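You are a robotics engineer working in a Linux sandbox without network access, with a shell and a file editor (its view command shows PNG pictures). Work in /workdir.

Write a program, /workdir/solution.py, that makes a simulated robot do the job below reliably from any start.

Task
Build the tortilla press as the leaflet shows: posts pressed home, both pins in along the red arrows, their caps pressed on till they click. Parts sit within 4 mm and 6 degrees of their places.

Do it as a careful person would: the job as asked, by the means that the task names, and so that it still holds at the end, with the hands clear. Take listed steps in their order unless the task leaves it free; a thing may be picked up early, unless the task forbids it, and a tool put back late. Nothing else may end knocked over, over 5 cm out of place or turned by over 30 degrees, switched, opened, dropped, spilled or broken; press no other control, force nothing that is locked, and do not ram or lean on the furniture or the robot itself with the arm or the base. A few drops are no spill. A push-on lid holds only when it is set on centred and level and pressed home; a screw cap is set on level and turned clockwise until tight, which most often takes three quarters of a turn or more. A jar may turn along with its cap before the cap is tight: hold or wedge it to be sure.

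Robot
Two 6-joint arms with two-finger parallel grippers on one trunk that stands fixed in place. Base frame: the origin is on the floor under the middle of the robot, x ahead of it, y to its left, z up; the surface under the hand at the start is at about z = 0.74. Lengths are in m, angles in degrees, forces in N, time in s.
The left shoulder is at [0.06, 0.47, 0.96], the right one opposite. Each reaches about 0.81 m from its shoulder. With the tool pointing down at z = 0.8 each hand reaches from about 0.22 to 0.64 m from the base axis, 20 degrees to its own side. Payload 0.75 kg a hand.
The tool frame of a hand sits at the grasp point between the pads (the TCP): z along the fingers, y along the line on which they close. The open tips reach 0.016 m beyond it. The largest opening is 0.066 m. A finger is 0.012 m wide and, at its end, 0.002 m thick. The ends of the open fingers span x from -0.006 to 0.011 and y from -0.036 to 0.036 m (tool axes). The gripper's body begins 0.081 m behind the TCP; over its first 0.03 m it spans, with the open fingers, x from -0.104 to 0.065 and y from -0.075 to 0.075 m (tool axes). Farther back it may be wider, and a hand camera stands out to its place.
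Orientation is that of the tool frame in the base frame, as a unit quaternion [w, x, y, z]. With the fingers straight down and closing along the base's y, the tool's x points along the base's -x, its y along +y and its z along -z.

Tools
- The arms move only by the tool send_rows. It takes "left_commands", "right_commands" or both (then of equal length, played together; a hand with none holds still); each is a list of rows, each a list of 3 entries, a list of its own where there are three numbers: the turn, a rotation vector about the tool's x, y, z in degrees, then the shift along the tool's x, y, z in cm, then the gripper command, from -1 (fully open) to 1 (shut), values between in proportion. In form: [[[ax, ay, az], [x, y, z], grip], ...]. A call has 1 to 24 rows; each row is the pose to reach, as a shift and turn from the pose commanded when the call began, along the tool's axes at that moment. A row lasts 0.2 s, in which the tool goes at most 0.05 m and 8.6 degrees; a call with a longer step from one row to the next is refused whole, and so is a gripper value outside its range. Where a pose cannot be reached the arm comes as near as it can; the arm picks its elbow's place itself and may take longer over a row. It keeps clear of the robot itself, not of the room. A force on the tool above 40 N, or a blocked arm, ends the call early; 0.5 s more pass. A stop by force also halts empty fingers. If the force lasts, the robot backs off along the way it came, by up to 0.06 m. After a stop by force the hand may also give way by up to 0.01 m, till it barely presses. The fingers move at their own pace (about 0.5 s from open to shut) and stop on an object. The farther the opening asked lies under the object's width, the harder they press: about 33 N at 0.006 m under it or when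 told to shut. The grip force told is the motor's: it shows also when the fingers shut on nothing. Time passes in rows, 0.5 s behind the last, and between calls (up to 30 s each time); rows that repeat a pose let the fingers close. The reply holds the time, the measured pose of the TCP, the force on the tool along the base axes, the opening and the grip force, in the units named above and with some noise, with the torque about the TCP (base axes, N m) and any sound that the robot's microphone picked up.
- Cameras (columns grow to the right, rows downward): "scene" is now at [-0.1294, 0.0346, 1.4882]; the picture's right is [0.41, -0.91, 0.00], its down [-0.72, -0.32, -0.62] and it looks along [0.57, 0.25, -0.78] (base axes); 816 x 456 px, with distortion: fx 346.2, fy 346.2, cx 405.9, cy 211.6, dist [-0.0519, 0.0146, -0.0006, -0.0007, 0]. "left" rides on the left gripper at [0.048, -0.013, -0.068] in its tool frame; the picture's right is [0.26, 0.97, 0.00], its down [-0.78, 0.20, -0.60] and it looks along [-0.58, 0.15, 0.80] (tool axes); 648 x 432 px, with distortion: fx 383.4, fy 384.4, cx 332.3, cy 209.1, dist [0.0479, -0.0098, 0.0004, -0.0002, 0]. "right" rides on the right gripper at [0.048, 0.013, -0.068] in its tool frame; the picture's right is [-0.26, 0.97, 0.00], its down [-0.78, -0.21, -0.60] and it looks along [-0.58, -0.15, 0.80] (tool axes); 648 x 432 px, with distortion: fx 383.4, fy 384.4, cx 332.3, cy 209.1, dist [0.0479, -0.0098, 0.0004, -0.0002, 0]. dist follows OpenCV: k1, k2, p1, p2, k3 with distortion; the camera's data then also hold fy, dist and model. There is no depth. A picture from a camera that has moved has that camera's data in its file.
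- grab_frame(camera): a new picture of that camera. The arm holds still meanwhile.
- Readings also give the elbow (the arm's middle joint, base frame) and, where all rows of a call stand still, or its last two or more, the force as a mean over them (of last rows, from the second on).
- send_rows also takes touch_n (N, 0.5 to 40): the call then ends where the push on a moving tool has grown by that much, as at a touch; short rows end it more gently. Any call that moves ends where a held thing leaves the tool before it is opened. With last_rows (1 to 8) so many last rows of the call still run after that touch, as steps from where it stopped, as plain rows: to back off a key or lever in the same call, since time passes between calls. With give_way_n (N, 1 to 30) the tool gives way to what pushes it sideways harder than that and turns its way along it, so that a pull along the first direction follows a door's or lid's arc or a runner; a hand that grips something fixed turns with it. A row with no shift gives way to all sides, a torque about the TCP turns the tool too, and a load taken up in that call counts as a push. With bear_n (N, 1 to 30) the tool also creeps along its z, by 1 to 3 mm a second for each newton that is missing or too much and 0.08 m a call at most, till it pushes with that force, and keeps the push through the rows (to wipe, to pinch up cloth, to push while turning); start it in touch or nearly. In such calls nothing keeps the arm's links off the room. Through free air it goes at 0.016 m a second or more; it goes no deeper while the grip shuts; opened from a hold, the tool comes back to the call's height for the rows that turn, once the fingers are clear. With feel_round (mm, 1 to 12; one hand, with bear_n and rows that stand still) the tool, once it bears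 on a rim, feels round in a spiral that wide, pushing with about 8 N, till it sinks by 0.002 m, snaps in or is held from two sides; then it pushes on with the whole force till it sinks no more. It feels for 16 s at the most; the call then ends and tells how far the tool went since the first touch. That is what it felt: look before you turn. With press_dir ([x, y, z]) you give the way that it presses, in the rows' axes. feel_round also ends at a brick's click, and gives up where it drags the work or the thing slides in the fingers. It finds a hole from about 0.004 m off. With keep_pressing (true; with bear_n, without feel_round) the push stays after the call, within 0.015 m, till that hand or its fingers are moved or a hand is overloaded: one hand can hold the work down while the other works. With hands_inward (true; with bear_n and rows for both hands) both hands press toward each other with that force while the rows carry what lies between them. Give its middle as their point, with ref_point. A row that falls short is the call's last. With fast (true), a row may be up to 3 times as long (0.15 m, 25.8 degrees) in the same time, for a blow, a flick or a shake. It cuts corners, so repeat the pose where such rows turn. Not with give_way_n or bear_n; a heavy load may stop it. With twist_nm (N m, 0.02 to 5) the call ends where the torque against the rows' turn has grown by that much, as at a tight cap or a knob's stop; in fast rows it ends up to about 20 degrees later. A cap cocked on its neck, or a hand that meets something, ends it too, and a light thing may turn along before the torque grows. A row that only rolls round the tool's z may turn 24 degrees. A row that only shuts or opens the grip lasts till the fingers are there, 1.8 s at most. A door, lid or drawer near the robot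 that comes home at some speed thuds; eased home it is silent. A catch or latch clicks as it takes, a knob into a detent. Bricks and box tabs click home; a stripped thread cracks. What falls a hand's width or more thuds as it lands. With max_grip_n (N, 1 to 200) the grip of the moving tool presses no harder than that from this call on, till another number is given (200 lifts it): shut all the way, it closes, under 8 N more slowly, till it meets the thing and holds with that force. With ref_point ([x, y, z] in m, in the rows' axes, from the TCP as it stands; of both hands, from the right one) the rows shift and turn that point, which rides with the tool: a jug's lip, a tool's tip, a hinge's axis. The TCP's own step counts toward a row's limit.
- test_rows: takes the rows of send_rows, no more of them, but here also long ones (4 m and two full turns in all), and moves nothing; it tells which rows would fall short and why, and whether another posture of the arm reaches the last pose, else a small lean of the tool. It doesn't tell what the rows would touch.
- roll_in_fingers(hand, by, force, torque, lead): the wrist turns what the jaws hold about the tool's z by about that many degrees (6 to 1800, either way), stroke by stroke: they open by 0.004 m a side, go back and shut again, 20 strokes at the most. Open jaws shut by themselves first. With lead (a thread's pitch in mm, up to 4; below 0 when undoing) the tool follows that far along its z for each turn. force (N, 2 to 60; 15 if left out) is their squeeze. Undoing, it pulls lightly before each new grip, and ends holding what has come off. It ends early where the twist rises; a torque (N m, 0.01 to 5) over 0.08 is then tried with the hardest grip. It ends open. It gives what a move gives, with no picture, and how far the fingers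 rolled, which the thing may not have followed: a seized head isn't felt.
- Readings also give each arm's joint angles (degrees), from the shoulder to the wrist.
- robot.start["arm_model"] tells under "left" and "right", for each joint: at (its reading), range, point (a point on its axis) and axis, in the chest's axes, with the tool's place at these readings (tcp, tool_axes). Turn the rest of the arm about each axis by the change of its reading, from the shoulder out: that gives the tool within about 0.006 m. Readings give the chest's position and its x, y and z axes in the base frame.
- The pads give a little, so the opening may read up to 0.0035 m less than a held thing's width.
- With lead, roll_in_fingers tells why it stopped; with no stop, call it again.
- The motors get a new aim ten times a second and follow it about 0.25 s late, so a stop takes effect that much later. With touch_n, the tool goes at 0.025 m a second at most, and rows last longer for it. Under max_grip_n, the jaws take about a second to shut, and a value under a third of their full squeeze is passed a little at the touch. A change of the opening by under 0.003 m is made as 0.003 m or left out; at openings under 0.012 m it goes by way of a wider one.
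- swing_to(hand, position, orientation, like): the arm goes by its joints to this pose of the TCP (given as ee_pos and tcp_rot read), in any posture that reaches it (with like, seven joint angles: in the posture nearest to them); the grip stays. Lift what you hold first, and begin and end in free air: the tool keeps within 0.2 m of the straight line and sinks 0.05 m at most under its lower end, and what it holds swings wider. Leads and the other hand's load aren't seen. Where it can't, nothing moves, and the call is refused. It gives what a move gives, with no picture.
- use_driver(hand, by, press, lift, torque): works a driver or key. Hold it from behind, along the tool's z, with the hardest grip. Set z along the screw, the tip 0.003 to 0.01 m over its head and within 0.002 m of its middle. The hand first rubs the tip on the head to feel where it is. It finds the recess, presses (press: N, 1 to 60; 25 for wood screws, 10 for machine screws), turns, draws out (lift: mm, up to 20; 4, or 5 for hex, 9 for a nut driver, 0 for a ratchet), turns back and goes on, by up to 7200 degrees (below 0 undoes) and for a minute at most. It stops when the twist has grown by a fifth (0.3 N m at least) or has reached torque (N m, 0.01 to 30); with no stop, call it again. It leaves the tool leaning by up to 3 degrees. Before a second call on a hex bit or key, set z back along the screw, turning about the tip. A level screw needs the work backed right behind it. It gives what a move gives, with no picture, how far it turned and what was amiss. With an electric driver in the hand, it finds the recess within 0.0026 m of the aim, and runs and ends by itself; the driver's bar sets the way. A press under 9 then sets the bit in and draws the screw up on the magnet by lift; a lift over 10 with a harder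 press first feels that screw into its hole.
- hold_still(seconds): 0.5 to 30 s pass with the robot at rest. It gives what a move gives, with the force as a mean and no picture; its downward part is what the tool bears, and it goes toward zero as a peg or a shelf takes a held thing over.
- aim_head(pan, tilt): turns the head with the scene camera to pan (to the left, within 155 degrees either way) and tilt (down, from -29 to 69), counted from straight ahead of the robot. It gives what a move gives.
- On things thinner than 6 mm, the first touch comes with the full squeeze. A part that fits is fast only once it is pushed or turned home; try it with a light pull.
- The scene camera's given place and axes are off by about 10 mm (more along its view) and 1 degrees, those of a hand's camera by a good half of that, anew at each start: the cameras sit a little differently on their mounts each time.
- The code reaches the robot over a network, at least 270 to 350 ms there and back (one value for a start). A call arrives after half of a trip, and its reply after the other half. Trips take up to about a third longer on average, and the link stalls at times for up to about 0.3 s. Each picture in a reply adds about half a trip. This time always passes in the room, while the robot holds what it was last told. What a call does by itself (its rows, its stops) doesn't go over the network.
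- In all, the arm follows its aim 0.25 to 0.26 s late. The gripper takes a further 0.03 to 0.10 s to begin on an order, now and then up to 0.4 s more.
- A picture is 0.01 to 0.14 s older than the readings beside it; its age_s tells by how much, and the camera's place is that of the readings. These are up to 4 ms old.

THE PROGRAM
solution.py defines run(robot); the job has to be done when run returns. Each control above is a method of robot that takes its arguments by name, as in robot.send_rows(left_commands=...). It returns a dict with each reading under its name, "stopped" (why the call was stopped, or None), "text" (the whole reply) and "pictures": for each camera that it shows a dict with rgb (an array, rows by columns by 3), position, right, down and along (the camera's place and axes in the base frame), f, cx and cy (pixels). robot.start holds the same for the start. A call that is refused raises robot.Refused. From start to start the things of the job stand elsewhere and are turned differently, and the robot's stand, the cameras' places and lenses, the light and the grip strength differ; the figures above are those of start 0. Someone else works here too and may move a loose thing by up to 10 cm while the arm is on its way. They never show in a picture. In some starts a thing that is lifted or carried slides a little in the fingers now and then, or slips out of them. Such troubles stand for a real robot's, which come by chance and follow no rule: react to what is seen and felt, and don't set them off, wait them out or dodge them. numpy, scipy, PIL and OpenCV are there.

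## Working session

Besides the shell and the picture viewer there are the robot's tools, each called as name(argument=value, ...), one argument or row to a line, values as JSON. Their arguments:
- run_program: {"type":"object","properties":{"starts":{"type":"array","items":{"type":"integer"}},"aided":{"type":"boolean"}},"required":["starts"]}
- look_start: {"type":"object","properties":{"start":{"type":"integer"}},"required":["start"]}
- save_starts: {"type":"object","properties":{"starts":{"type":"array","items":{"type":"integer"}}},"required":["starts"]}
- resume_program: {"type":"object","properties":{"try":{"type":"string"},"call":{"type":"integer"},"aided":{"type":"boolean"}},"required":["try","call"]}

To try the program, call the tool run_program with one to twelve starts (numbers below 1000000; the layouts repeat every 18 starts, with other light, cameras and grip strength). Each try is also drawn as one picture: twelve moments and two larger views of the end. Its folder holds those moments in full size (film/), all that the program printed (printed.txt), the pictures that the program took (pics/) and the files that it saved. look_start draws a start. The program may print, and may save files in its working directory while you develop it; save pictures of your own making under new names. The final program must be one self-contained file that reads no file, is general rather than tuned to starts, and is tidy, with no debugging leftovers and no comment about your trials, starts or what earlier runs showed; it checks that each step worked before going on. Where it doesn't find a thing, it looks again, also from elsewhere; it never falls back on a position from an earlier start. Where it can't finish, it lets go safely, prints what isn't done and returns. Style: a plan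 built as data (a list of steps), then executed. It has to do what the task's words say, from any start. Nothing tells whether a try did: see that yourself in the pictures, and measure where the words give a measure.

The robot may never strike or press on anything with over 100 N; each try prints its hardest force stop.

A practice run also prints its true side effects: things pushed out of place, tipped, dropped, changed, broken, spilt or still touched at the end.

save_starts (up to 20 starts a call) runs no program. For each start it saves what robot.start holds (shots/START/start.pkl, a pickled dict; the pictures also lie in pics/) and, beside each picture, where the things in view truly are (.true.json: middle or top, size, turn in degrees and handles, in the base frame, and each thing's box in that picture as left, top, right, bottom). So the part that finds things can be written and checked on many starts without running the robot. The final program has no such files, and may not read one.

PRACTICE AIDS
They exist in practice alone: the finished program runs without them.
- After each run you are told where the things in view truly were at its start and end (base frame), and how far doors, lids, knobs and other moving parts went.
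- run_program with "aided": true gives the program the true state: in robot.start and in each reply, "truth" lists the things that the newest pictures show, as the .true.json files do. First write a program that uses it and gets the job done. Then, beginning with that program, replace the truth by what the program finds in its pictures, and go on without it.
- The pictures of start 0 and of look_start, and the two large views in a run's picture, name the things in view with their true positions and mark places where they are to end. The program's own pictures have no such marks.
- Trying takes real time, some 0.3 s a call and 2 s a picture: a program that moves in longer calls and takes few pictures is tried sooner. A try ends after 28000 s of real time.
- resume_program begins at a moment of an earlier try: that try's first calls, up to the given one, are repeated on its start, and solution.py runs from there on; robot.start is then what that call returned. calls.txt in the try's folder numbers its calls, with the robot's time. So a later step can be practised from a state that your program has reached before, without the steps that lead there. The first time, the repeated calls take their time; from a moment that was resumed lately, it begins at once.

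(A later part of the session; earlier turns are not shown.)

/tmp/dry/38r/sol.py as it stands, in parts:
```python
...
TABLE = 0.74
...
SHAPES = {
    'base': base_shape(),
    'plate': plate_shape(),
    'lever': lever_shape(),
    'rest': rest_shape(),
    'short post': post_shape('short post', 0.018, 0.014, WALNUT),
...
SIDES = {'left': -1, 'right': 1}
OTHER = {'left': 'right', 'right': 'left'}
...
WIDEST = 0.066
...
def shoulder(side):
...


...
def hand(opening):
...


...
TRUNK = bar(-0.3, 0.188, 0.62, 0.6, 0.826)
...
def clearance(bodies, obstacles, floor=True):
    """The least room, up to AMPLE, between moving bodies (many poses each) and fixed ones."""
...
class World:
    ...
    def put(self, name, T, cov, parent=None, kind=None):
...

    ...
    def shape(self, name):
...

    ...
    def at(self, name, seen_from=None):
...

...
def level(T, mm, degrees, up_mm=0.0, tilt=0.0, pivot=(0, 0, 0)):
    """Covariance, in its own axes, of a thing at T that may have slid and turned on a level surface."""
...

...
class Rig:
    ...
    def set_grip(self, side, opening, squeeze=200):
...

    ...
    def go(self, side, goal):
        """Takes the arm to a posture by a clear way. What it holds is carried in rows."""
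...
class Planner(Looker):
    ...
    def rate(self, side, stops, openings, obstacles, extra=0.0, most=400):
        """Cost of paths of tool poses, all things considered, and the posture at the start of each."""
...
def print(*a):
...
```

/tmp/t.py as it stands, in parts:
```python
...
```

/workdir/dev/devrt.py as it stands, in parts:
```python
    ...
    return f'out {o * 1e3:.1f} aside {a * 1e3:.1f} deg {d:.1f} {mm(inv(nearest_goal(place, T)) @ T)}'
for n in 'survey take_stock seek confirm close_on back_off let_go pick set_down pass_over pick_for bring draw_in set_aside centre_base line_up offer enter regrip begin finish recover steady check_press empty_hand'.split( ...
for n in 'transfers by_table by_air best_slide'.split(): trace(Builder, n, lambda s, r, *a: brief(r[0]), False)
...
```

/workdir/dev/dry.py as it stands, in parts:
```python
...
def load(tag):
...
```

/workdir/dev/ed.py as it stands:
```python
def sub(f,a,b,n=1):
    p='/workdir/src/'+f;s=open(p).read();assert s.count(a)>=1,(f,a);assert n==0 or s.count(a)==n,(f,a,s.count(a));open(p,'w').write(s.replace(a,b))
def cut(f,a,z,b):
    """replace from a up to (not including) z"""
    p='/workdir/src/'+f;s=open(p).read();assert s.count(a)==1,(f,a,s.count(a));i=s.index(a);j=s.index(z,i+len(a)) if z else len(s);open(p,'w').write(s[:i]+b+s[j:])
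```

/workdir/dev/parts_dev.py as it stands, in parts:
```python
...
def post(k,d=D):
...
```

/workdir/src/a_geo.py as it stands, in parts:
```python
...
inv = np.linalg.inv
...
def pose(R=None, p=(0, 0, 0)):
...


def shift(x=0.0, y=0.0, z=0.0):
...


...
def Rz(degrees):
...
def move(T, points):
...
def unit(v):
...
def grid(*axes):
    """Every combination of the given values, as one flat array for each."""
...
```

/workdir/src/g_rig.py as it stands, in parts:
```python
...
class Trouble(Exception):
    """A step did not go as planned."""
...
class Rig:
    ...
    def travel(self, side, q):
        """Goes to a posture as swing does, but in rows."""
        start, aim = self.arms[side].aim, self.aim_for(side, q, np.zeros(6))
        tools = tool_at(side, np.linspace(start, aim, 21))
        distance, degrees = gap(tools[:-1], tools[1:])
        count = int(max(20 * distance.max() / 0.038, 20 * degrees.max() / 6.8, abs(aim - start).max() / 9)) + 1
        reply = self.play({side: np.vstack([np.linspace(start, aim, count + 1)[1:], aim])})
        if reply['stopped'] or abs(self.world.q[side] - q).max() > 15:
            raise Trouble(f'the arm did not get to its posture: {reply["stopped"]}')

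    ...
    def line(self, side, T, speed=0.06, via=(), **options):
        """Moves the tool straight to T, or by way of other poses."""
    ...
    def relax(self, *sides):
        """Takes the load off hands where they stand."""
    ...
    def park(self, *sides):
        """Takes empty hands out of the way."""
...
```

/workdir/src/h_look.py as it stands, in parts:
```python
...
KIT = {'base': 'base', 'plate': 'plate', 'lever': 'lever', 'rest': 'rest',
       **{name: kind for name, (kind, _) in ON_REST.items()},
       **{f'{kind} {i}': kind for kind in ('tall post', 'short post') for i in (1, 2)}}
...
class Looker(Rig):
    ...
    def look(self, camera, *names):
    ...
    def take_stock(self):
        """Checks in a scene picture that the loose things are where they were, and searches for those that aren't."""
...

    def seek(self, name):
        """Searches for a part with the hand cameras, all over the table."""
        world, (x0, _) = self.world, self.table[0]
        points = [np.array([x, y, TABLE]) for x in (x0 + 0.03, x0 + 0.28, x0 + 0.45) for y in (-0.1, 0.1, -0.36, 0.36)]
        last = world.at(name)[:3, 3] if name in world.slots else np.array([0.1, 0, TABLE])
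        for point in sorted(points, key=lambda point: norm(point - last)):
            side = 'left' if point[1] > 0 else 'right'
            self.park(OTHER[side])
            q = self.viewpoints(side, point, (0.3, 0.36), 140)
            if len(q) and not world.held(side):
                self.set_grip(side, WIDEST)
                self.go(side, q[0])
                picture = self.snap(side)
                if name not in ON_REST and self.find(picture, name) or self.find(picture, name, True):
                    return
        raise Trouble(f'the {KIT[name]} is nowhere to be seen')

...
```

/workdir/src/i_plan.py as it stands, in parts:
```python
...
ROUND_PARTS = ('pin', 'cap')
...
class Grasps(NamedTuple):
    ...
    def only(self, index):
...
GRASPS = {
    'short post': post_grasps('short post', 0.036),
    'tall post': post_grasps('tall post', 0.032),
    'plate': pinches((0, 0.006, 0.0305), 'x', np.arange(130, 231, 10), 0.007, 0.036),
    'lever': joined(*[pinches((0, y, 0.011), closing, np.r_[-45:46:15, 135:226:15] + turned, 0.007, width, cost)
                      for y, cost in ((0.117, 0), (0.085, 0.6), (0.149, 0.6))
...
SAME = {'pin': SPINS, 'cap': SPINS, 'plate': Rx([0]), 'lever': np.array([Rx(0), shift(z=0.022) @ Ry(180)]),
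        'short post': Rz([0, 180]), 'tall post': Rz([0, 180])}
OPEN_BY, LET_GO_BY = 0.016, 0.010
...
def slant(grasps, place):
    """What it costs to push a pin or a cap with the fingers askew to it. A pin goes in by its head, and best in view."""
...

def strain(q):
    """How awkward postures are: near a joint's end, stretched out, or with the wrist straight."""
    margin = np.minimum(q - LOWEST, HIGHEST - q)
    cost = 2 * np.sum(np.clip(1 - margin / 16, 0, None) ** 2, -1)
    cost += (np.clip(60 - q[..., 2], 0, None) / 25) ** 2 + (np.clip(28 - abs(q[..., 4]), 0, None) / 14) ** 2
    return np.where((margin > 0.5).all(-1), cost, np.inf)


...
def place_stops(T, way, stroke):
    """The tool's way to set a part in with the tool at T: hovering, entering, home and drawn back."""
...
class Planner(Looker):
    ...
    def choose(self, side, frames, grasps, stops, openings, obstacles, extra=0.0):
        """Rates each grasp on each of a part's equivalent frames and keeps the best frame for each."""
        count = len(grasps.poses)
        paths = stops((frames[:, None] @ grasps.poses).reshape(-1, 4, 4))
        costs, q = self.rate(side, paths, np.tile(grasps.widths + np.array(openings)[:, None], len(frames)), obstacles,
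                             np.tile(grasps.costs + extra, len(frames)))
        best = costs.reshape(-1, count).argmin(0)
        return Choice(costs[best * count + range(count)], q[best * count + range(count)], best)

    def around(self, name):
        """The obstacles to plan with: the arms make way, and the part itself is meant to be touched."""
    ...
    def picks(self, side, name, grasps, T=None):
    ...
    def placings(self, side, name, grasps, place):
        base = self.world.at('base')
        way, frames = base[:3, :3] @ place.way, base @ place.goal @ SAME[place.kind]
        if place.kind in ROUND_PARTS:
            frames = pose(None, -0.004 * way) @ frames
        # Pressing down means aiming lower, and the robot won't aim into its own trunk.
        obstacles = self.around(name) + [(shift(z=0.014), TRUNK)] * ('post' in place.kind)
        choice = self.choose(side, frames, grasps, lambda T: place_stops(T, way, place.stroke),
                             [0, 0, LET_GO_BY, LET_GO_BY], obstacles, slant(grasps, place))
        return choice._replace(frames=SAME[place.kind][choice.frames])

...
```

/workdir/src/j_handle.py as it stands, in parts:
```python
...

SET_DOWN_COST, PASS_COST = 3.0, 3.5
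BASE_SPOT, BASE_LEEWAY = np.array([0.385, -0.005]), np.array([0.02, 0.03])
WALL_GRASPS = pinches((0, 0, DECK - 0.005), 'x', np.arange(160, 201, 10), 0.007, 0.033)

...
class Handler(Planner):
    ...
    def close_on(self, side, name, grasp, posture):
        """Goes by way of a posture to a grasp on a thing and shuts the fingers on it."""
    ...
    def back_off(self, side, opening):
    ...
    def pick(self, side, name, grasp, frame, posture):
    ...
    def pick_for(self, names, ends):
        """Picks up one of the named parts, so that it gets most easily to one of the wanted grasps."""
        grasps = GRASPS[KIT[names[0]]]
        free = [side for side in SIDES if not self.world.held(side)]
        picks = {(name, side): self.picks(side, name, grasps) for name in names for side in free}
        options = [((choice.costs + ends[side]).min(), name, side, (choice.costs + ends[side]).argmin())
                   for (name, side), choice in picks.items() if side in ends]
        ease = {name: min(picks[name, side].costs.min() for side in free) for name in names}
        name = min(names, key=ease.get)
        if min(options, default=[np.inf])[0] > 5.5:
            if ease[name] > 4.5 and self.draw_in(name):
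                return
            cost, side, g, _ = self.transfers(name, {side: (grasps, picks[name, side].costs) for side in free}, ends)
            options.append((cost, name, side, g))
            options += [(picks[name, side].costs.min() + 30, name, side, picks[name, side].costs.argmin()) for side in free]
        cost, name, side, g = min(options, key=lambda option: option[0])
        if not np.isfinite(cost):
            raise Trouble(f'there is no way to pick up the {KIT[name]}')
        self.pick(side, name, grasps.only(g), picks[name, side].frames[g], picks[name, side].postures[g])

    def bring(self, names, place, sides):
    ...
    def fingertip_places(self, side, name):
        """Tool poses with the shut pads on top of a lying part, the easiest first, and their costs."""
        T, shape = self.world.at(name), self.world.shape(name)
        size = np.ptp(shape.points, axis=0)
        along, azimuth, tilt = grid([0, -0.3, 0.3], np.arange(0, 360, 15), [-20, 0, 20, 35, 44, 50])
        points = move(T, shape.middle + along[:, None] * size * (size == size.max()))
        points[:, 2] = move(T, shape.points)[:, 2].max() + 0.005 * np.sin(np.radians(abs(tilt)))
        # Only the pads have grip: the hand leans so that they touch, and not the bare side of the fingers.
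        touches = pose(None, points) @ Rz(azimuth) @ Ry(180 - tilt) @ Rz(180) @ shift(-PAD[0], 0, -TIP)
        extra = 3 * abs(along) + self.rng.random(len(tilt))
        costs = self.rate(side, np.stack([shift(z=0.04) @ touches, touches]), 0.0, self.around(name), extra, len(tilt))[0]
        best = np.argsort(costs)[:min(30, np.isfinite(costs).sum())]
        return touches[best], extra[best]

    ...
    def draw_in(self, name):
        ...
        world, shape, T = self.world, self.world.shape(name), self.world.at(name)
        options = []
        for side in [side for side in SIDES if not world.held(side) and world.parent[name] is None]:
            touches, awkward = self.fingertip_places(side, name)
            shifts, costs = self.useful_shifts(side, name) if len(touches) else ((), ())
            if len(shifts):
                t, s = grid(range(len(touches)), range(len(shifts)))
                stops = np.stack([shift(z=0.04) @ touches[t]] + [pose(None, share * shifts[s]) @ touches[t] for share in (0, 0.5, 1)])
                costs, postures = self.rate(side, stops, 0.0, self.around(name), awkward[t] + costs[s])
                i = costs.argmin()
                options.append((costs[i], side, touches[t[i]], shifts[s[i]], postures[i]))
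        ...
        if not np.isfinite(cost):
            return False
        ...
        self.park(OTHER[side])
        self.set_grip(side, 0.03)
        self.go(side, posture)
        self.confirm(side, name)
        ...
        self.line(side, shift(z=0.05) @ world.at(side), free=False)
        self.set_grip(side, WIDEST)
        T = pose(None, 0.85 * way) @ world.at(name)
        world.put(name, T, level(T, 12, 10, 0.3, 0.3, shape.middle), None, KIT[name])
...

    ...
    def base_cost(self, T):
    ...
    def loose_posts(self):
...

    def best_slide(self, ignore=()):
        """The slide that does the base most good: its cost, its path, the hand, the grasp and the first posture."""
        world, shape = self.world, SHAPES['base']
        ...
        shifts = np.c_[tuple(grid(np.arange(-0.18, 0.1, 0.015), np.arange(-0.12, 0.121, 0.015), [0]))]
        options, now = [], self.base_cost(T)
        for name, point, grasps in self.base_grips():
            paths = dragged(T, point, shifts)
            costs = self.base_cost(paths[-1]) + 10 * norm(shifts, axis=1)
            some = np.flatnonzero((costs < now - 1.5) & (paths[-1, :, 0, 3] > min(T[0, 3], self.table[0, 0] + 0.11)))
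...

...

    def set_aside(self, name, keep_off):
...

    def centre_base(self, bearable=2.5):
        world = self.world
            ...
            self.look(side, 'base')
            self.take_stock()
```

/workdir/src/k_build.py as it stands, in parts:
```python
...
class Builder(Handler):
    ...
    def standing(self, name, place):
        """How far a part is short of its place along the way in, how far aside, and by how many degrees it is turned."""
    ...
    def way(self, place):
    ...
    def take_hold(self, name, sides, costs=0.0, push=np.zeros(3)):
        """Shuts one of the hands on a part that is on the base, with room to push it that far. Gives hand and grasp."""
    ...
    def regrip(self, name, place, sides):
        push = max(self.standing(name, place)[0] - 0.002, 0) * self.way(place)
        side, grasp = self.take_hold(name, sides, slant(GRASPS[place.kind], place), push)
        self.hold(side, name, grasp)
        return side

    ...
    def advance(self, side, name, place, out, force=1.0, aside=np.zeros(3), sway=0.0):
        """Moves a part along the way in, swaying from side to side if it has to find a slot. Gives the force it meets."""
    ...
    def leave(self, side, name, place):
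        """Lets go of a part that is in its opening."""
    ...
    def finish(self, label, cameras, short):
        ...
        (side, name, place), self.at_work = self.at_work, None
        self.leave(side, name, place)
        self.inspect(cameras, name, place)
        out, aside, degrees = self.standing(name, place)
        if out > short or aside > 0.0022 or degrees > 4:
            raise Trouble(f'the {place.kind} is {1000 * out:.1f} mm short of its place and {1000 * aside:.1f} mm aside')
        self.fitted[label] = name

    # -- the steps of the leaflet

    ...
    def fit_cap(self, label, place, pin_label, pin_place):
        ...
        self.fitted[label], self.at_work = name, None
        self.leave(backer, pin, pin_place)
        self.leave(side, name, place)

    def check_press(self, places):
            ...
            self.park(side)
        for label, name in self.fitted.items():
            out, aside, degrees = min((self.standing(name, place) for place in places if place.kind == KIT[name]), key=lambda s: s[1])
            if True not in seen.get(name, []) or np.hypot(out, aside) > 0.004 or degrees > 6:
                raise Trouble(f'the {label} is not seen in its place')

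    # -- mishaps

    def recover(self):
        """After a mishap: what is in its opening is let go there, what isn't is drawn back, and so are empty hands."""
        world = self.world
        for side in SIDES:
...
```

```bash
cd /workdir && sed -i 's/^S,b=dry.real(.011_start38.,4)/S=dry.load("t");lag=S.lag;S,b=dry.real("011_start38",4);S.lag=lag/' /tmp/t.py && python3 /tmp/t.py | tail -7; grep -B3 -A3 "robot's body" runs/011_start41/log.txt | cut -c1-170; awk '/======== 8/,/======== 9/' runs/011_start38/log.txt | grep -E "push|advance|inspect|snap|hold" | sed -E 's/ +/ /g' | cut -c1-230
```

```text
0 [256.  68. 838.] [12, 50, 50]
8 [254.  61. 821.] [5, 50, 50]
14 [252.  55. 808.] [-5, 50, 50]
20 [250.  50. 795.] [-14, 50, 42]
26 [248.  43. 783.] [-21, 50, 34]
37 [244.  32. 761.] [-24, 50, 22]
[12, 50, 50]
#271  < push [-0. -0. 14.] right p [265.5  -0.3 829.8] F [1.5, 2.5, 13.9] op 0.0312 
#272  TEXT heard: snap
#272  < push [-0. -0. 20.] right p [266.  -1. 829.] F [2.7, 9.4, 15.4] op 0.0312 
#273  TEXT right hand out of reach, approached as far as the arm can: row 3 (row 3: the arm would meet the robot's body; short by 0.004 m and 0.0 degrees)
#273  < push [-0. -0. 26.] right p [266.   -0.9 829. ] F [3.6, 8.0, 18.4] op 0.0312 
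#274  < push [0. 0. 0.] right p [265.9  -0.7 828.9] F [-2.3, -3.2, -2.2] op 0.0312 
#274  > finish second tall post (left right) 0.003
#429 < hold right p [ 259.8 -306.4 764. ] F [-0.2, -0.3, 0.5] op 0.0208 off [-0.9 0. 0. 0. 0. -0. ] 
#435 < inspect out 36.6 aside 34.8 deg 0.8 [36.6 3.2 34.7 -0. 0.8 -0.1] 
#439 < inspect out 22.3 aside 0.6 deg 0.1 [22.3 -0. 0.6 0. -0.1 -0. ] 
#442 < inspect out 23.3 aside 0.6 deg 0.1 [23.3 -0. 0.6 0. -0.1 0.1] 
#456 < hold left p [487.2 67.6 812.4] F [3.4, 0.4, -0.3] op 0.0208 off [-1.6 -0. -0.6 -0. -0.2 0. ] 
#457 < advance (0 2) met 6.3 out 2.5 aside 0.5 deg 0.2 [-2.5 -0.2 -0.2 -0. 0.2 0.1] left p [487.6 67.4 812.2] F [-1.6, 6.6, 0.5] op 0.0208 
#459 < inspect out 19.8 aside 2.2 deg 0.3 [19.8 -0.4 2.1 -0. 0.3 0.1] 
#461 < advance (0.006 0.5) met -0.0 out 5.3 aside 1.4 deg 0.2 [5.3 0.3 1.3 0. 0.2 0.1] right p [472.4 -57.5 813.7] F [1.9, 0.4, -1.9] op 0.0208 
#463 < inspect out 6.0 aside 1.2 deg 0.3 [ 6. 0.2 1.2 0. 0.3 -0. ] 
#464 < advance (0.002) met 0.0 out 1.5 aside 0.8 deg 0.2 [ 1.5 -0.6 0.5 0. -0.1 -0.2] right p [471.9 -53.7 812.9] F [-2.7, -1.0, -0.1] op 0.0208 
#465 < push [-1. -8. -0.] right p [471.5 -51.2 814.6] F [-2.7, -7.5, -2.6] op 0.0208 | [1. 8. 0.] left p [487.2 66.8 812.7] F [5.3, 4.8, -0.5] op 0.0205 
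#466 < push [ -2. -14. -0.] right p [471.7 -51. 814.7] F [-4.6, -17.3, -2.3] op 0.0208 | [ 2. 14. 0.] left p [487.1 66.6 812.5] F [0.7, 15.0, 0.5] op 0.0205 
#467 < push [ -3. -20. -0.] right p [472.4 -50.5 814.6] F [-5.3, -22.3, -0.9] op 0.0208 | [ 3. 20. 0.] left p [486.8 66.5 812.4] F [3.7, 20.8, -0.7] op 0.0205 
#468 < push [ -4. -26. -0.] right p [472.4 -49.3 814.8] F [-3.9, -26.2, -4.4] op 0.0208 | [ 4. 26. 0.] left p [486.9 67.3 813.2] F [2.4, 26.7, -0.6] op 0.0205 
#469 < push [ -5. -32. -0.] right p [472.4 -47.5 814.9] F [-7.1, -31.8, -2.9] op 0.0208 | [ 5. 32. 0.] left p [487. 68.2 813.7] F [1.0, 30.8, -2.4] op 0.0208 
#470 TEXT heard: snap
#470 < push [ -5. -37. -0.] right p [473. -45.9 815.7] F [-1.3, -0.6, -3.0] op 0.0208 | [ 5. 37. 0.] left p [487.9 69.6 814.7] F [-0.8, -2.1, -3.1] op 0.0205 
#471 < push [0. 0. 0.] right p [472.7 -46.4 814.6] F [1.6, -1.5, 0.5] op 0.0208 | [0. 0. 0.] left p [487.7 69.3 813.2] F [2.7, 0.8, -1.1] op 0.0205 
#472 < push [0. 0. 0.] left p [487.7 69.2 812.9] F [-2.2, 3.2, 1.8] op 0.0205 
#476 < push [0. 0. 0.] right p [473.1 -46.3 813.6] F [-0.8, -0.4, 1.7] op 0.0208 
```

```bash
cd /workdir && python3 - <<'E'
import pickle
L=pickle.load(open('/workdir/runs/011_start38/log.pkl','rb'))
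for i in (469,470): print(i,[l for l in L[i][2]['text'].split('\n') if not l.startswith(('chest','head','left_elbow','right_elbow','left_tcp','right_tcp'))], L[i][2]['stopped'], L[i][1]['right_commands'][-1],L[i][1]['left_commands'][-1])
E
grep -c STOPPED runs/011_start*/log.txt; grep -h STOPPED runs/011_start*/log.txt | cut -c6-120 | sed -E 's/^ +//; s/row [0-9]+/row N/' | sort | uniq -c; for r in 37 38 40 41 43 45 46 47 49; do echo "== $r"; awk '/======== (8|11) /{p=1} /======== (9|12) /{p=0} p' runs/011_start$r/log.txt | grep -E -A2 "snap" | grep push | sed -E 's/ +/ /g; s/p \[[^]]*\]//g' | cut -c1-150; done
```

```text
469 ['time: 858.1', 'left_ee_pos: [0.5061, 0.0743, 0.8164]', 'left_ft_force: [1.0, 30.8, -2.4]', 'left_mean force: [1.37, 30.31, -3.03]', 'left_ft_torque: [0.36, -0.06, 0.19]', 'left_opening: 0.0208', 'left_finger_force: 33.2', 'left_joint angles: [27.4, 47.8, 0.0, 85.0, 87.6, 46.8, -137.1]', 'right_ee_pos: [0.4681, -0.0472, 0.8084]', 'right_ft_force: [-7.1, -31.8, -2.9]', 'right_mean force: [-7.13, -31.1, -2.63]', 'right_ft_torque: [-0.21, 0.07, 0.01]', 'right_opening: 0.0208', 'right_finger_force: 33.2', 'right_joint angles: [37.0, 42.3, 0.0, 86.4, 61.2, 31.8, 79.4]', "left joints allow a turn about the tool's z of: [30.0, -310.0]", "right joints allow a turn about the tool's z of: [90.0, -250.0]"] None [[-0.04225319444293045, 0.6281936703729113, -0.9089007332786636], [0.9795830367126945, -0.48932723256539523, 0.2742568272925183], 1.0] [[1.050705755799712, -0.6845235989692948, 0.5988349420318061], [-0.8233908709735838, -0.7645715912500073, 0.6678347965784037], 1.0]
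470 ['time: 860.1', 'left_ee_pos: [0.507, 0.0757, 0.8173]', 'left_ft_force: [-0.8, -2.1, -3.1]', 'left_mean force: [5.41, 30.04, -1.95]', 'left_ft_torque: [-0.06, -0.01, 0.18]', 'left_opening: 0.0205', 'left_finger_force: 33.3', 'left_joint angles: [27.1, 47.8, 0.0, 85.1, 87.8, 47.3, -137.1]', 'right_ee_pos: [0.4687, -0.0455, 0.8092]', 'right_ft_force: [-1.3, -0.6, -3.0]', 'right_mean force: [-2.79, -28.63, -5.67]', 'right_ft_torque: [0.1, -0.05, -0.12]', 'right_opening: 0.0208', 'right_finger_force: 33.2', 'right_joint angles: [37.2, 42.3, 0.0, 86.5, 61.8, 31.4, 78.6]', "left joints allow a turn about the tool's z of: [30.0, -310.0]", "right joints allow a turn about the tool's z of: [90.0, -250.0]", 'heard: snap', 'stops so far: 1', 'stopped in row 6 (left hand): the arm was blocked; the commanded pose is now the measured one'] stopped in row 6 (left hand): the arm was blocked; the commanded pose is now the measured one [[0.22292666815830922, 0.5484199633922748, -0.44903695317816594], [0.8673241752294447, -0.3950788923729909, 0.27730072443525877], 1.0] [[0.9476433467227857, -0.5684202231088267, 0.361206130559613], [-0.6704890596692215, -0.6288183885736931, 0.5406851735888285], 1.0]
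runs/011_start36/log.txt:0
runs/011_start37/log.txt:1
runs/011_start38/log.txt:3
runs/011_start40/log.txt:0
runs/011_start41/log.txt:1
runs/011_start42/log.txt:2
runs/011_start43/log.txt:0
runs/011_start44/log.txt:0
runs/011_start45/log.txt:1
runs/011_start46/log.txt:1
runs/011_start47/log.txt:3
runs/011_start49/log.txt:0
      1 STOPPED stopped (left hand): the arm was blocked; the commanded pose is now the measured one
      3 STOPPED stopped in row N (left hand): the arm was blocked; the commanded pose is now the measured one
      1 STOPPED stopped in row N (left hand): the held thing left the tool; the commanded pose is now the measured one
      6 STOPPED stopped in row N (right hand): the held thing left the tool; the commanded pose is now the measured o
      1 STOPPED stopped in row N (right hand): the held thing left the tool; the commanded pose is now the measured one
== 37
#402 < push [ -0. -20. -0.] right  F [4.6, -19.5, -0.8] op 0.0208 | [ 0. 20. 0.] left  F [-1.6, 23.7, 0.4] op 0.0208 
#403 < push [ -0. -26. -0.] right  F [-1.2, -25.9, -1.6] op 0.0208 | [ 0. 26. 0.] left  F [-1.1, 29.3, -0.6] op 0.0205 
#586 < push [ 0. -26. -0.] right  F [-3.5, -30.5, -1.7] op 0.0208 | [-0. 26. 0.] left  F [-0.8, 28.5, -4.2] op 0.0205 
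#587 < push [ 0. -32. -0.] right  F [-0.1, -31.6, -1.1] op 0.0208 | [-0. 32. 0.] left  F [-1.3, 32.5, 1.8] op 0.0205 
== 38
#470 < push [ -5. -37. -0.] right  F [-1.3, -0.6, -3.0] op 0.0208 | [ 5. 37. 0.] left  F [-0.8, -2.1, -3.1] op 0.0205 
#636 < push [ -2. -14. -0.] right  F [-3.1, -15.4, -0.3] op 0.0208 | [ 2. 14. 0.] left  F [1.3, 18.9, 0.2] op 0.0205 
== 40
#501 < push [ -2. -20. -0.] right  F [0.9, -21.0, -1.0] op 0.0208 | [ 2. 20. 0.] left  F [-4.6, 28.0, -0.7] op 0.0206 
#502 < push [ -2. -26. -0.] right  F [-3.1, -27.4, -2.7] op 0.0208 | [ 2. 26. 0.] left  F [5.8, 23.9, -2.1] op 0.0206 
#676 < push [ -2. -26. -0.] right  F [-3.1, -27.9, -0.5] op 0.0208 | [ 2. 26. 0.] left  F [2.2, 27.7, -2.0] op 0.0206 
#677 < push [ -2. -32. -0.] right  F [-5.3, -33.1, -4.9] op 0.0208 | [ 2. 32. 0.] left  F [0.1, 37.0, -1.5] op 0.0204 
== 41
#456 < push [ -2. -20. -0.] right  F [-6.5, -23.9, -2.4] op 0.0209 | [ 2. 20. 0.] left  F [1.7, 23.6, 0.0] op 0.0206 
#457 < push [ -3. -26. -0.] right  F [-6.7, -29.1, -3.5] op 0.0209 | [ 3. 26. 0.] left  F [4.3, 24.6, 0.3] op 0.0206 
#630 < push [ -2. -20. -0.] right  F [-3.1, -21.6, -1.2] op 0.0209 | [ 2. 20. 0.] left  F [2.1, 21.4, -1.5] op 0.0207 
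#631 < push [ -3. -26. -0.] right  F [-2.7, -26.0, -2.0] op 0.0209 | [ 3. 26. 0.] left  F [2.1, 25.3, 0.7] op 0.0207 
== 43
#454 < push [ -3. -20. -0.] right  F [-4.7, -21.8, -0.6] op 0.021 | [ 3. 20. 0.] left  F [6.5, 19.5, -1.2] op 0.0207 
#455 < push [ -4. -26. -0.] right  F [-5.9, -28.6, -2.5] op 0.021 | [ 4. 26. 0.] left  F [1.7, 26.4, -2.4] op 0.0207 
#733 < push [ -3. -20. -0.] right  F [-4.6, -22.4, 0.0] op 0.021 | [ 3. 20. 0.] left  F [4.6, 23.4, -2.4] op 0.0207 
#734 < push [ -4. -26. -0.] right  F [-5.4, -29.3, -0.8] op 0.021 | [ 4. 26. 0.] left  F [6.6, 24.8, -2.4] op 0.0207 
== 45
#423 < push [-1. 20. 0.] left  F [-1.4, 24.1, -3.3] op 0.0207 | [ 1. -20. -0.] right  F [1.5, -22.1, -3.6] op 0.0207 
#424 < push [-2. 26. 0.] left  F [-2.9, 31.1, -2.3] op 0.0207 | [ 2. -26. -0.] right  F [0.8, -32.2, -0.7] op 0.0207 
#606 < push [-1. 14. 0.] left  F [-4.1, 17.3, -0.3] op 0.021 | [ 1. -14. -0.] right  F [1.6, -17.0, -2.0] op 0.0207 
#607 < push [-1. 20. 0.] left  F [-1.7, 23.7, -1.3] op 0.021 | [ 1. -20. -0.] right  F [0.2, -24.1, -1.3] op 0.0207 
== 46
#464 < push [ -3. -20. -0.] right  F [-6.6, -22.7, -1.6] op 0.0209 | [ 3. 20. 0.] left  F [4.5, 19.4, -1.6] op 0.0207 
#465 < push [ -4. -26. -0.] right  F [-8.1, -26.2, -4.7] op 0.0209 | [ 4. 26. 0.] left  F [4.4, 20.9, -1.5] op 0.0205 
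#619 < push [ -3. -20. -0.] right  F [-6.1, -20.0, -1.9] op 0.0209 | [ 3. 20. 0.] left  F [1.4, 19.5, -0.4] op 0.0203 
#620 < push [ -4. -26. -0.] right  F [-8.4, -25.8, -3.3] op 0.0209 | [ 4. 26. 0.] left  F [2.6, 29.9, -1.3] op 0.0205 
== 47
#552 < push [ -1. -14. 0.] right  F [-1.6, -15.3, -1.5] op 0.0207 | [ 1. 14. -0.] left  F [-3.4, 17.7, -0.2] op 0.0207 
#721 < push [ -1. -20. 0.] right  F [-2.2, -20.4, -2.3] op 0.0207 | [ 1. 20. -0.] left  F [1.4, 22.1, -1.9] op 0.0207 
== 49
#367 < push [ 0. -20. -0.] right  F [-0.9, -23.6, -2.1] op 0.021 | [-0. 20. 0.] left  F [-0.8, 23.4, -0.5] op 0.0206 
#368 < push [ 0. -26. -0.] right  F [-3.9, -27.1, -3.4] op 0.021 | [-0. 26. 0.] left  F [-3.1, 28.5, -0.7] op 0.0206 
#537 < push [ 0. -20. -0.] right  F [-1.1, -19.9, -3.1] op 0.021 | [-0. 20. 0.] left  F [-1.1, 22.7, -1.6] op 0.0206 
#538 < push [ 0. -26. -0.] right  F [0.2, -27.5, -3.7] op 0.0206 | [-0. 26. 0.] left  F [-0.4, 25.4, -1.2] op 0.0206 
```

```bash
cd /workdir && python3 - <<'E'
import sys;sys.path.insert(0,'dev')
from ed import *
# reach a little farther with the fingertip
cut('j_handle.py','''        along, azimuth, tilt = grid([0, -0.3, 0.3]''','''        points[:, 2] = move''','''        along, near, azimuth, tilt = grid([0, -0.3, 0.3], [0, 0.009], np.arange(0, 360, 15), [-20, 0, 20, 35, 44, 50])
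        points = move(T, shape.middle + along[:, None] * size * (size == size.max()))
        points += near[:, None] * unit(shoulder(side) - points) * (KIT[name] not in ROUND_PARTS)
''')
sub('j_handle.py','extra = 3 * abs(along) + self.rng.random(len(tilt))','extra = 3 * abs(along) + 200 * near + self.rng.random(len(tilt))')
# pressing near the trunk
sub('i_plan.py','''def strain(q):''','''def pressing(place, T):
    """What it costs to press a post home with the tool at T: that means aiming lower, and the robot won't aim into its trunk."""
    if 'post' not in place.kind:
        return 0.0
    lower = shift(z=-np.array([0.02, 0.035, 0.055]))[:, None] @ T.reshape(-1, 4, 4)
    room = clearance([(lower.reshape(-1, 4, 4), hand(0.036))], [(np.eye(4), TRUNK)], False)
    return 2.0 * (room < 0.003).reshape(3, *T.shape[:-2]).sum(0)


def strain(q):''')
sub('i_plan.py','np.tile(grasps.costs + extra, len(frames)))','np.broadcast_to(grasps.costs + extra, (len(frames), count)).ravel())')
cut('i_plan.py','''        # Pressing down means''','''        return choice._replace(frames=SAME''','''        choice = self.choose(side, frames, grasps, lambda T: place_stops(T, way, place.stroke), [0, 0, LET_GO_BY, LET_GO_BY],
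                             self.around(name), slant(grasps, place) + pressing(place, frames[:, None] @ grasps.poses))
''')
sub('k_build.py','''        push = max(self.standing(name, place)[0] - 0.002, 0) * self.way(place)
        side, grasp = self.take_hold(name, sides, slant(GRASPS[place.kind], place), push)
''','''        grasps, push = GRASPS[place.kind], max(self.standing(name, place)[0] - 0.002, 0) * self.way(place)
        costs = slant(grasps, place) + pressing(place, pose(None, push) @ self.world.at(name) @ grasps.poses)
        side, grasp = self.take_hold(name, sides, costs + 0.4 * self.rng.random(len(grasps.costs)), push)
''')
# slower with a load
sub('g_rig.py','''        count = int(max(20 * distance.max() / 0.038, 20 * degrees.max() / 6.8, abs(aim - start).max() / 9)) + 1
''','''        step = 0.03 - 0.0035 * self.arms[side].weight
        count = int(max(20 * distance.max() / step, 20 * degrees.max() / 6.8, abs(aim - start).max() / 9)) + 1
''')
# sliding the base
sub('j_handle.py','''    def best_slide(self, ignore=()):
        """The slide that does the base most good: its cost, its path, the hand, the grasp and the first posture."""''','''    def best_slide(self, rating, ignore=()):
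        """The slide of the base that is rated best: its cost, its path, the hand, the grasp and the first posture."""''')
sub('j_handle.py','options, now = [], self.base_cost(T)','options, now = [], rating(T[None])[0]')
sub('j_handle.py','costs = self.base_cost(paths[-1]) + 10','costs = rating(paths[-1]) + 10')
cut('j_handle.py','''    def centre_base(self, bearable=2.5):''',None,'''    def slide_base(self, path, side, grasp, posture):
        world = self.world
        self.park(OTHER[side])
        self.close_on(side, 'base', grasp, posture)
        G = world.at(side, 'base')
        drag = -7 * unit((path[-1] @ G - path[0] @ G)[:3, 3])
        self.line(side, path[-1] @ G, 0.04, free=False, force=drag, via=path[1:-1] @ G)
        self.relax(side)
        T = world.at(side) @ inv(G)
        T = shift(T[0, 3], T[1, 3], TABLE) @ Rz(np.degrees(np.arctan2(T[1, 0], T[0, 0])))
        world.put('base', T, level(T, 3, 3, 0.3, 0.1, G[:3, 3]), None, 'base')
        self.back_off(side, grasp.widths[0] + LET_GO_BY)
        self.look(side, 'base')
        self.take_stock()

    def centre_base(self, bearable=2.5):
        world = self.world
        for _ in range(6):
            if self.base_cost(world.at('base')) < bearable:
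                return
            self.find_missing()
            cost, *slide = self.best_slide(self.base_cost)
            loose = self.loose_posts()
            free_cost, *free_slide = self.best_slide(self.base_cost, loose)
            if free_cost < cost - 3:
                swept = [(T, SHAPES['base']) for T in free_slide[0]]
                self.set_aside(min(loose, key=lambda name: clearance([(world.at(name)[None], world.shape(name))], swept, False)), swept)
            elif slide:
                self.slide_base(*slide)
            else:
                return

    def make_room(self, name):
        """Slides the base away from a part that can't be got at beside it. Gives whether it did."""
        part = [(self.world.at(name), self.world.shape(name))]
        _, *slide = self.best_slide(lambda T: -200 * clearance([(T, SHAPES['base'])], part, False))
        if slide:
            self.slide_base(*slide)
        return bool(slide)
''')
sub('j_handle.py','''        if not np.isfinite(cost):
            raise Trouble(f'there is no way to pick up the {KIT[name]}')
        self.pick(side, name, grasps.only(g), picks[name, side].frames[g], picks[name, side].postures[g])
''','''        if np.isfinite(cost):
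            self.pick(side, name, grasps.only(g), picks[name, side].frames[g], picks[name, side].postures[g])
        elif not self.make_room(name):
            raise Trouble(f'there is no way to pick up the {KIT[name]}')
''')
sub('h_look.py','''    def seek(self, name):''','''    def find_missing(self):
        for name in KIT:
            if name not in self.world.kind:
                self.take_stock()
            if name not in self.world.kind:
                self.seek(name)

    def seek(self, name):''')
sub('k_build.py','''        self.take_stock()
        if not set(names) & set(world.kind):
            self.seek(names[0])
        names = [name for name in names if name in world.kind]
''','''        self.take_stock()
        self.find_missing()
''')
# the pin is left with its head against the post
sub('k_build.py','''        self.leave(backer, pin, pin_place)
        self.leave(side, name, place)
''','''        self.leave(side, name, place)
        self.push_home(backer, pin, pin_place)

    def push_home(self, side, pin, place):
        """A capped pin has some play along its holes: this leaves its head against the post."""
        self.advance(side, pin, place, -0.001, 2)
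        self.leave(side, pin, place)
''')
cut('k_build.py','''        for label, name in self.fitted.items():
            out, aside''','''    # -- mishaps''','''        for label, name in self.fitted.items():
            place = min((place for place in places if place.kind == KIT[name]), key=lambda place: self.standing(name, place)[1])
            out, aside, degrees = self.standing(name, place)
            if place.kind == 'pin' and out > 0.0025:
                self.push_home(self.regrip(name, place, SIDES), name, place)
                raise Trouble(f'the {label} had to be pushed home')
            if True not in seen.get(name, []) or np.hypot(out, aside) > 0.004 or degrees > 6:
                raise Trouble(f'the {label} is not seen in its place')

''')
E
sed -i "s/centre_base line_up/centre_base slide_base make_room push_home line_up/" dev/devrt.py; grep -n "def shift" -A6 src/a_geo.py; timeout 570 python3 dev/dry.py all
```

```text
22:def shift(x=0.0, y=0.0, z=0.0):
23-    return pose(None, np.stack(np.broadcast_arrays(x, y, z), -1))
24-
25-
26-def about(axis, degrees):
27-    a = np.radians(degrees)
28-    T = np.tile(np.eye(4), np.shape(a) + (1, 1))
1 t=724 calls=444 pics=149 cpu=32 base [380. -44. -81.] slide_r=1 air=1 | #444 The press is built.
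0 t=887 calls=530 pics=169 cpu=54 base [387.  23.  92.] slide=1 down=2 air=2 drag=3 | #530 The press is built.
3 t=122 calls=75 pics=24 cpu=14 base [418.  -3.  84.] slide_r=1 down=1 drag=2 | #73 second short post: there is no room for the arm where it should go | #75 second short post: there is no room for the arm where it should go | #75 Not done: second short post, first tall post, second tall post, plate, plate pin, plate cap, lever, lever
2 t=790 calls=483 pics=157 cpu=42 base [358.  42. -91.] air=4 | #483 The press is built.
5 t=785 calls=479 pics=158 cpu=33 base [390.  40. -96.] slide=2 down=1 air=1 | #479 The press is built.
4 t=843 calls=508 pics=163 cpu=47 base [375. -62. -93.] slide_r=1 down=1 air=3 | #198 plate: there is no clear way for the arm | #508 The press is built.
6 t=855 calls=521 pics=167 cpu=54 base [380.  41. -95.] slide=1 down=2 air=3 | #521 The press is built.
7 t=836 calls=510 pics=166 cpu=52 base [383. -28. -98.] slide_r=1 down=1 air=4 | #510 The press is built.
8 t=864 calls=510 pics=162 cpu=57 base [408. -58. -96.] slide_r=1 down=1 air=2 drag=2 | #510 The press is built.
9 t=820 calls=490 pics=157 cpu=55 base [374. -19.  80.] slide_r=1 air=4 blind=1 | #490 The press is built.
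11 t=790 calls=476 pics=157 cpu=45 base [436.  39. -96.] slide=1 air=3 | #476 The press is built.
10 t=855 calls=517 pics=168 cpu=48 base [437. -37. -99.] slide_r=1 down=3 air=2 | #517 The press is built.
13 t=763 calls=464 pics=153 cpu=39 base [387. -24. -88.] slide_r=1 air=2 | #464 The press is built.
12 t=807 calls=489 pics=158 cpu=45 base [411.  21. -91.] down=1 air=3 | #489 The press is built.
14 t=866 calls=523 pics=169 cpu=41 base [380.  57. -84.] slide=2 down=2 air=2 drag=1 blind=1 | #523 The press is built.
15 t=864 calls=518 pics=166 cpu=50 base [387.  48.  98.] slide=1 down=1 air=4 | #518 The press is built.
16 t=992 calls=587 pics=183 cpu=55 base [378.  92.  94.] slide=2 down=2 air=6 | #587 The press is built.
17 t=864 calls=520 pics=166 cpu=56 base [391. -50. -97.] slide_r=2 down=1 air=3 | #520 The press is built.
```

```bash
cd /workdir && python3 - <<'E'
import sys;sys.path.insert(0,'dev')
from ed import *
sub('j_handle.py','''np.stack([shift(z=0.04) @ touches, touches]), 0.0, self.around(name), extra, len(tilt))[0]''','''np.stack([shift(z=0.04) @ touches, touches]), [[AJAR], [0]], self.around(name), extra, len(tilt))[0]''')
sub('j_handle.py','self.rate(side, stops, 0.0, self.around(name), awkward','self.rate(side, stops, [[AJAR], [0], [0], [0]], self.around(name), awkward')
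sub('j_handle.py','''        self.set_grip(side, 0.03)
        self.go(side, posture)''','''        self.set_grip(side, AJAR)
        self.go(side, posture)''')
sub('j_handle.py','''        self.set_grip(side, WIDEST)
        T = pose(None, 0.85''','''        self.set_grip(side, AJAR)
        T = pose(None, 0.85''')
sub('j_handle.py','SET_DOWN_COST, PASS_COST = 3.0, 3.5\n','SET_DOWN_COST, PASS_COST = 3.0, 3.5\nAJAR = 0.03\n')
E
python3 dev/dry.py 3 4; grep -v -E "picks|scene|True seen" /tmp/dry/4/log.txt | awk -F'[# ]' '$2>=185 && $2<=202' | sed -E 's/ +/ /g' | cut -c1-150; grep -v -E "picks|scene|True seen" /tmp/dry/3/log.txt | awk -F'[# ]' '$2>=65 && $2<=100' | sed -E 's/ +/ /g' | cut -c1-150
```

```text
4 t=843 calls=508 pics=163 cpu=51 base [375. -62. -93.] slide_r=1 down=1 air=3 | #198 plate: there is no clear way for the arm | #508 The press is built.
3 t=908 calls=533 pics=167 cpu=57 base [418.  -3.  84.] slide_r=1 down=2 air=2 drag=2 | #533 The press is built.
#185 < push [-0. -0. 8.] left p [261.5 -84.1 836.8] F [0, 0, 0] op 0.031 
#186 < push [-0. -0. 14.] left p [261.5 -84.1 836.8] F [0, 0, 0] op 0.031 
#187 < push [0. 0. 0.] left p [261.5 -84.1 836.8] F [0, 0, 0] op 0.031 
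#187 > finish second tall post (right left) 0.003
#187 > let_go left base
#188 < push [0. 0. 0.] left p [261.5 -84.1 836.8] F [0, 0, 0] op 0.031 
#188 > back_off left 0.041
#193 < inspect out -0.0 aside 0.0 deg 0.0 [ 0. -0. -0. 0. 0. -0.] 
#193 ======== 6 plate t=311.5 cpu=15
#193 > begin plate[ 0. 0. 34.]
#193 > take_stock
#193 < route left 2 [ 0. -40. 122. 0. 98. 0.] 
#195 < route right 1 [ 0. -40. 122. 0. 98. 0.] 
#197 > centre_base 9
#197 > offer (plate) plate[ 0. 0. 34.] (left right)
#197 > bring (plate) plate[ 0. 0. 34.] (left right)
#197 < placings left plate 1.3 n 3 
#197 < placings right plate 0.2 n 12 
#197 > pick_for (plate) {left right}
#197 > pick left plate G[ -0. 6. 40. -110. 110. 30.] [397. 134. 740. 0. 0. -82.] [ 57. 26. 103. -40. 45. 93.]
#197 > close_on left plate G[ -0. 6. 40. -110. 110. 30.] [ 57. 26. 103. -40. 45. 93.]
#198 PRINT plate: there is no clear way for the arm
#198 > recover
#198 > begin plate[ 0. 0. 34.]
#198 > take_stock
#199 > centre_base 9
#199 > offer (plate) plate[ 0. 0. 34.] (left right)
#199 > bring (plate) plate[ 0. 0. 34.] (left right)
#199 < placings left plate 1.3 n 3 
#199 < placings right plate 0.2 n 12 
#199 > pick_for (plate) {left right}
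#199 > pick left plate G[ -0. 6. 40. -110. 110. 30.] [397. 134. 740. 0. 0. -82.] [ 57. 26. 103. -40. 45. 93.]
#199 > close_on left plate G[ -0. 6. 40. -110. 110. 30.] [ 57. 26. 103. -40. 45. 93.]
#200 < route left 2 [ 57. 26. 103. -40. 45. 93.] 
#202 > confirm left plate
#69 < inspect out -0.0 aside 0.0 deg 0.0 [ 0. 0. -0. 0. 0. -0.] 
#69 ======== 3 second short post t=111.6 cpu=8
#69 > begin short post[-29. 112. 34.]
#69 > take_stock
#69 < route left 1 [ 0. -40. 122. 0. 98. 0.] 
#70 < route right 1 [ 0. -40. 122. 0. 98. 0.] 
#72 > centre_base 9
#72 > offer (short post 1) short post[-29. 112. 34.] (left right)
#72 > bring (short post 1) short post[-29. 112. 34.] (left right)
#72 < placings left short post 1 0.2 n 36 
#72 < placings right short post 1 0.2 n 44 
#72 > pick_for (short post 1) {left right}
#72 > draw_in short post 1
#73 < route left 1 [62. 41. 77. 19. 72. 55.] 
#74 > confirm left short post 1
#77 < settle 0.00 
#82 > pick_for (short post 1) {left right}
#82 > draw_in short post 1
#83 < route left 3 [ 56. 30. 98. 22. 60. -121.] 
#86 > confirm left short post 1
#89 < settle 0.00 
#94 > pick_for (short post 1) {left right}
#94 < by_table 1.058 
#94 < by_air 1.665 
#94 < by_air 4.795 
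#94 < transfers 4.058 cpu 1.1
#94 > pick left short post 1 G[ 10. 0. 25. -0. -90. -0.] [270. 133. 750. -66. -71. -66.] [ 56. 19. 114. 0. 48. -30.]
#94 > close_on left short post 1 G[ 10. 0. 25. -0. -90. -0.] [ 56. 19. 114. 0. 48. -30.]
#95 < route left 1 [ 56. 19. 114. 0. 48. -30.] 
#96 > confirm left short post 1
#98 > confirm left short post 1
#100 < settle 0.00 
```

```bash
cd /workdir && f(){ awk "/======== $2 /{p=1} /======== $(($2+1)) /{p=0} p" runs/011_start$1/log.txt | grep -E "< inspect|< advance|settle|PRINT|snap|> pick |line_up" | sed -E 's/ +/ /g; s/\[ /[/g; s/ op .*//; s/ cpu.*//; s/line_up .*\)/line_up/' | cut -c1-150; }; f 40 3 | tail -42; echo; f 47 5 | tail -32
```

```text
#126 < inspect out 24.4 aside 1.2 deg 0.3 [-0.8 0.8 24.4 0.1 0.2 0.1] 
#131 < settle 1.04 
#132 < advance (0.011 0.5) met 5.2 out 18.1 aside 1.3 deg 0.5 [-1. 0.7 18.1 -0.1 0.4 -0. ] right p [501.8 -108.2 831.2] F [-4.3, -3.3, 5.2]
#134 < inspect out 17.9 aside 31.6 deg 9.7 [31.3 0. 17.9 -0.3 -0.9 -9.6] 
#136 > line_up [0. 0. 0.]
#138 < inspect out 22.9 aside 1.4 deg 1.4 [-0.1 1.6 22.9 -0.6 -1.2 -0.3] 
#143 < settle 0.82 
#144 < advance (0.011 0.5) met 4.5 out 18.5 aside 2.7 deg 0.7 [-2.3 0.9 18.5 0.1 0.7 0. ] right p [502.3 -107.6 831.4] F [-1.0, -3.8, 4.5]
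#146 < inspect out 18.4 aside 24.3 deg 8.7 [23.9 1.6 18.4 -0.3 -0.8 -8.6] 
#147 > line_up [0.002 0. 0. ]
#149 < inspect out 23.2 aside 28.8 deg 9.5 [28.4 1. 23.2 -0.4 -1. -9.4] 
#151 < settle 0.54 
#153 < inspect out 23.9 aside 7.4 deg 0.3 [4.8 -5.7 23.9 0.2 -0.2 -0.1] 
#159 < settle 0.40 
#161 < inspect out 23.7 aside 1.6 deg 0.2 [-0.4 1.5 23.7 0.2 0. 0. ] 
#163 < settle 0.52 
#164 < advance (0.011 0.5) met 2.7 out 18.2 aside 0.8 deg 0.8 [0.4 0.8 18.2 -0. 0.7 -0.4] right p [508.1 -79.3 830.9] F [-0.4, -1.2, 2.7]
#166 < inspect out 17.1 aside 30.5 deg 8.5 [-30. 5.2 17.1 -0. 0.2 8.5] 
#168 > line_up [-0.002 0. 0. ]
#170 < inspect out 26.1 aside 4.6 deg 0.9 [-3.7 2.5 26.1 0.3 0.2 -0.8] 
#171 < settle 0.42 
#173 < inspect out 23.8 aside 4.9 deg 0.4 [-5. 0.5 23.8 0. -0.2 0.3] 
#174 < settle 0.57 
#175 < advance (0.011 0.5) met 4.4 out 18.7 aside 4.4 deg 0.8 [-3.3 2.5 18.7 -0. 0.8 -0.2] right p [510.1 -82.9 831. ] F [-0.6, -0.5, 4.4]
#177 < inspect out 18.5 aside 28.2 deg 7.3 [-27.4 6.1 18.5 -0.1 0.3 7.3] 
#178 > line_up [0. 0.002 0. ]
#180 < inspect out 24.3 aside 8.7 deg 0.9 [-6.4 5.9 24.3 -0.1 -0.1 0.9] 
#184 < settle 0.52 
#186 < inspect out 23.9 aside 2.4 deg 0.2 [-1.5 1.9 23.9 -0.1 -0. -0.2] 
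#188 < settle 0.53 
#189 < advance (0.011 0.5) met 2.8 out 19.5 aside 4.6 deg 0.9 [-1.8 4. 19.5 0.5 0.7 -0.3] right p [510.2 -89.2 831.8] F [4.6, 0.4, 2.8]
#191 < inspect out 19.2 aside 22.4 deg 6.2 [-20.8 7.9 19.2 0.4 0.4 6.2] 
#193 > line_up [0. -0.002 0. ]
#195 < inspect out 24.1 aside 23.3 deg 6.8 [-21.2 9.4 24.1 0.4 0.1 6.8] 
#200 < settle 0.52 
#202 < inspect out 23.1 aside 0.4 deg 0.2 [0.2 -0.2 23.1 -0.2 0. -0. ] 
#203 < settle 0.25 
#204 < advance (0.011 0.5) met -0.0 out 10.6 aside 0.4 deg 0.3 [-0. -0.5 10.6 0.2 0.3 0. ] right p [499.1 -109.8 822.7] F [4.3, 0.3, -1.9]
#206 < inspect out 11.5 aside 0.3 deg 0.4 [0.1 -0.2 11.5 -0.3 -0. -0.2] 
#207 < advance (0) met 1.5 out 1.7 aside 0.5 deg 0.5 [-0.2 -0.2 1.7 -0.5 0.1 0. ] right p [499.7 -109.4 813.9] F [-1.7, -2.2, 1.5]
#209 TEXT heard: snap
#217 < inspect out -0.5 aside 0.2 deg 0.3 [0.2 0.1 -0.5 -0.1 -0. -0.3] 

#261 < settle 0.55 
#274 < settle 1.01 
#289 > pick left tall post 1 G[11. 0. 53. -0. -120. -0.] [351. 415. 750. -69. -69. -69.] [-22. 15. 129. 35. 54. -137.]
#299 < settle 0.31 
#307 < inspect out 69.5 aside 4.0 deg 1.0 [1.2 -3.7 69.5 -0.6 0.7 0.5] 
#310 > line_up [0. 0. 0.]
#312 < inspect out 27.5 aside 1.4 deg 0.4 [-1.1 0.7 27.5 0.3 -0.1 -0.2] 
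#314 < settle 0.51 
#316 < inspect out 23.7 aside 1.1 deg 0.4 [-0.9 -0.8 23.7 0.4 0. 0.1] 
#318 < settle 0.40 
#319 < advance (0.011 0.5) met 6.3 out 18.6 aside 3.0 deg 1.0 [-2.7 -0.2 18.6 0. 1. -0.2] left p [309.4 34.8 845.3] F [-2.2, 3.0, 6.3]
#321 < inspect out 19.2 aside 1.2 deg 1.1 [-1.3 -0.9 19.2 0.1 -1.1 0.1] 
#323 > line_up [0. 0. 0.]
#325 < inspect out 22.9 aside 2.5 deg 0.8 [-1.2 -2.3 22.9 0.1 -0.8 0.3] 
#330 < settle 0.96 
#331 < advance (0.011 0.5) met 5.2 out 18.6 aside 3.0 deg 0.9 [-2.6 -0.9 18.6 0. 0.9 0.1] left p [309.6 34.7 844.9] F [1.0, 0.7, 5.2]
#333 < inspect out 18.9 aside 1.0 deg 1.4 [-1. -0.9 18.9 0.2 -1.3 0.2] 
#334 > line_up [0.002 0. 0. ]
#336 < inspect out 23.6 aside 1.0 deg 1.1 [-1.1 -0.9 23.6 0.3 -1. 0.2] 
#341 < settle 1.42 
#342 < advance (0.011 0.5) met 5.7 out 19.4 aside 5.2 deg 0.9 [-4.6 -1.5 19.4 -0.3 0.9 0.3] left p [309.7 32.5 845.3] F [-0.3, 1.2, 5.7]
#344 < inspect out 19.8 aside 2.0 deg 2.4 [-2. -1.5 19.8 -0.1 -2.3 0.4] 
#347 > line_up [-0.002 0. 0. ]
#349 < inspect out 23.1 aside 1.4 deg 2.9 [-1.7 -1.3 23. 0.1 -2.9 0.6] 
#350 < settle 0.58 
#352 < inspect out 25.2 aside 1.0 deg 0.2 [0.7 -0.8 25.2 -0. 0.2 0.2] 
#353 < settle 0.55 
#354 < advance (0.011 0.5) met -0.0 out 10.6 aside 1.3 deg 0.3 [0.9 1. 10.6 0.1 0.1 -0.2] left p [308.6 37.7 836.1] F [-0.8, -0.5, -1.7]
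#356 < inspect out 11.1 aside 0.6 deg 0.4 [0.3 0.6 11.1 -0. 0.4 -0.2] 
#357 < advance (0) met 0.0 out 0.3 aside 0.5 deg 0.2 [-0.4 0.1 0.3 0.1 0.2 0. ] left p [309.4 36.6 825.8] F [-2.3, 2.2, 2.8]
#360 TEXT heard: snap
#368 < inspect out -0.5 aside 0.1 deg 0.3 [-0.1 0.1 -0.5 -0.2 -0.2 0.1] 
```

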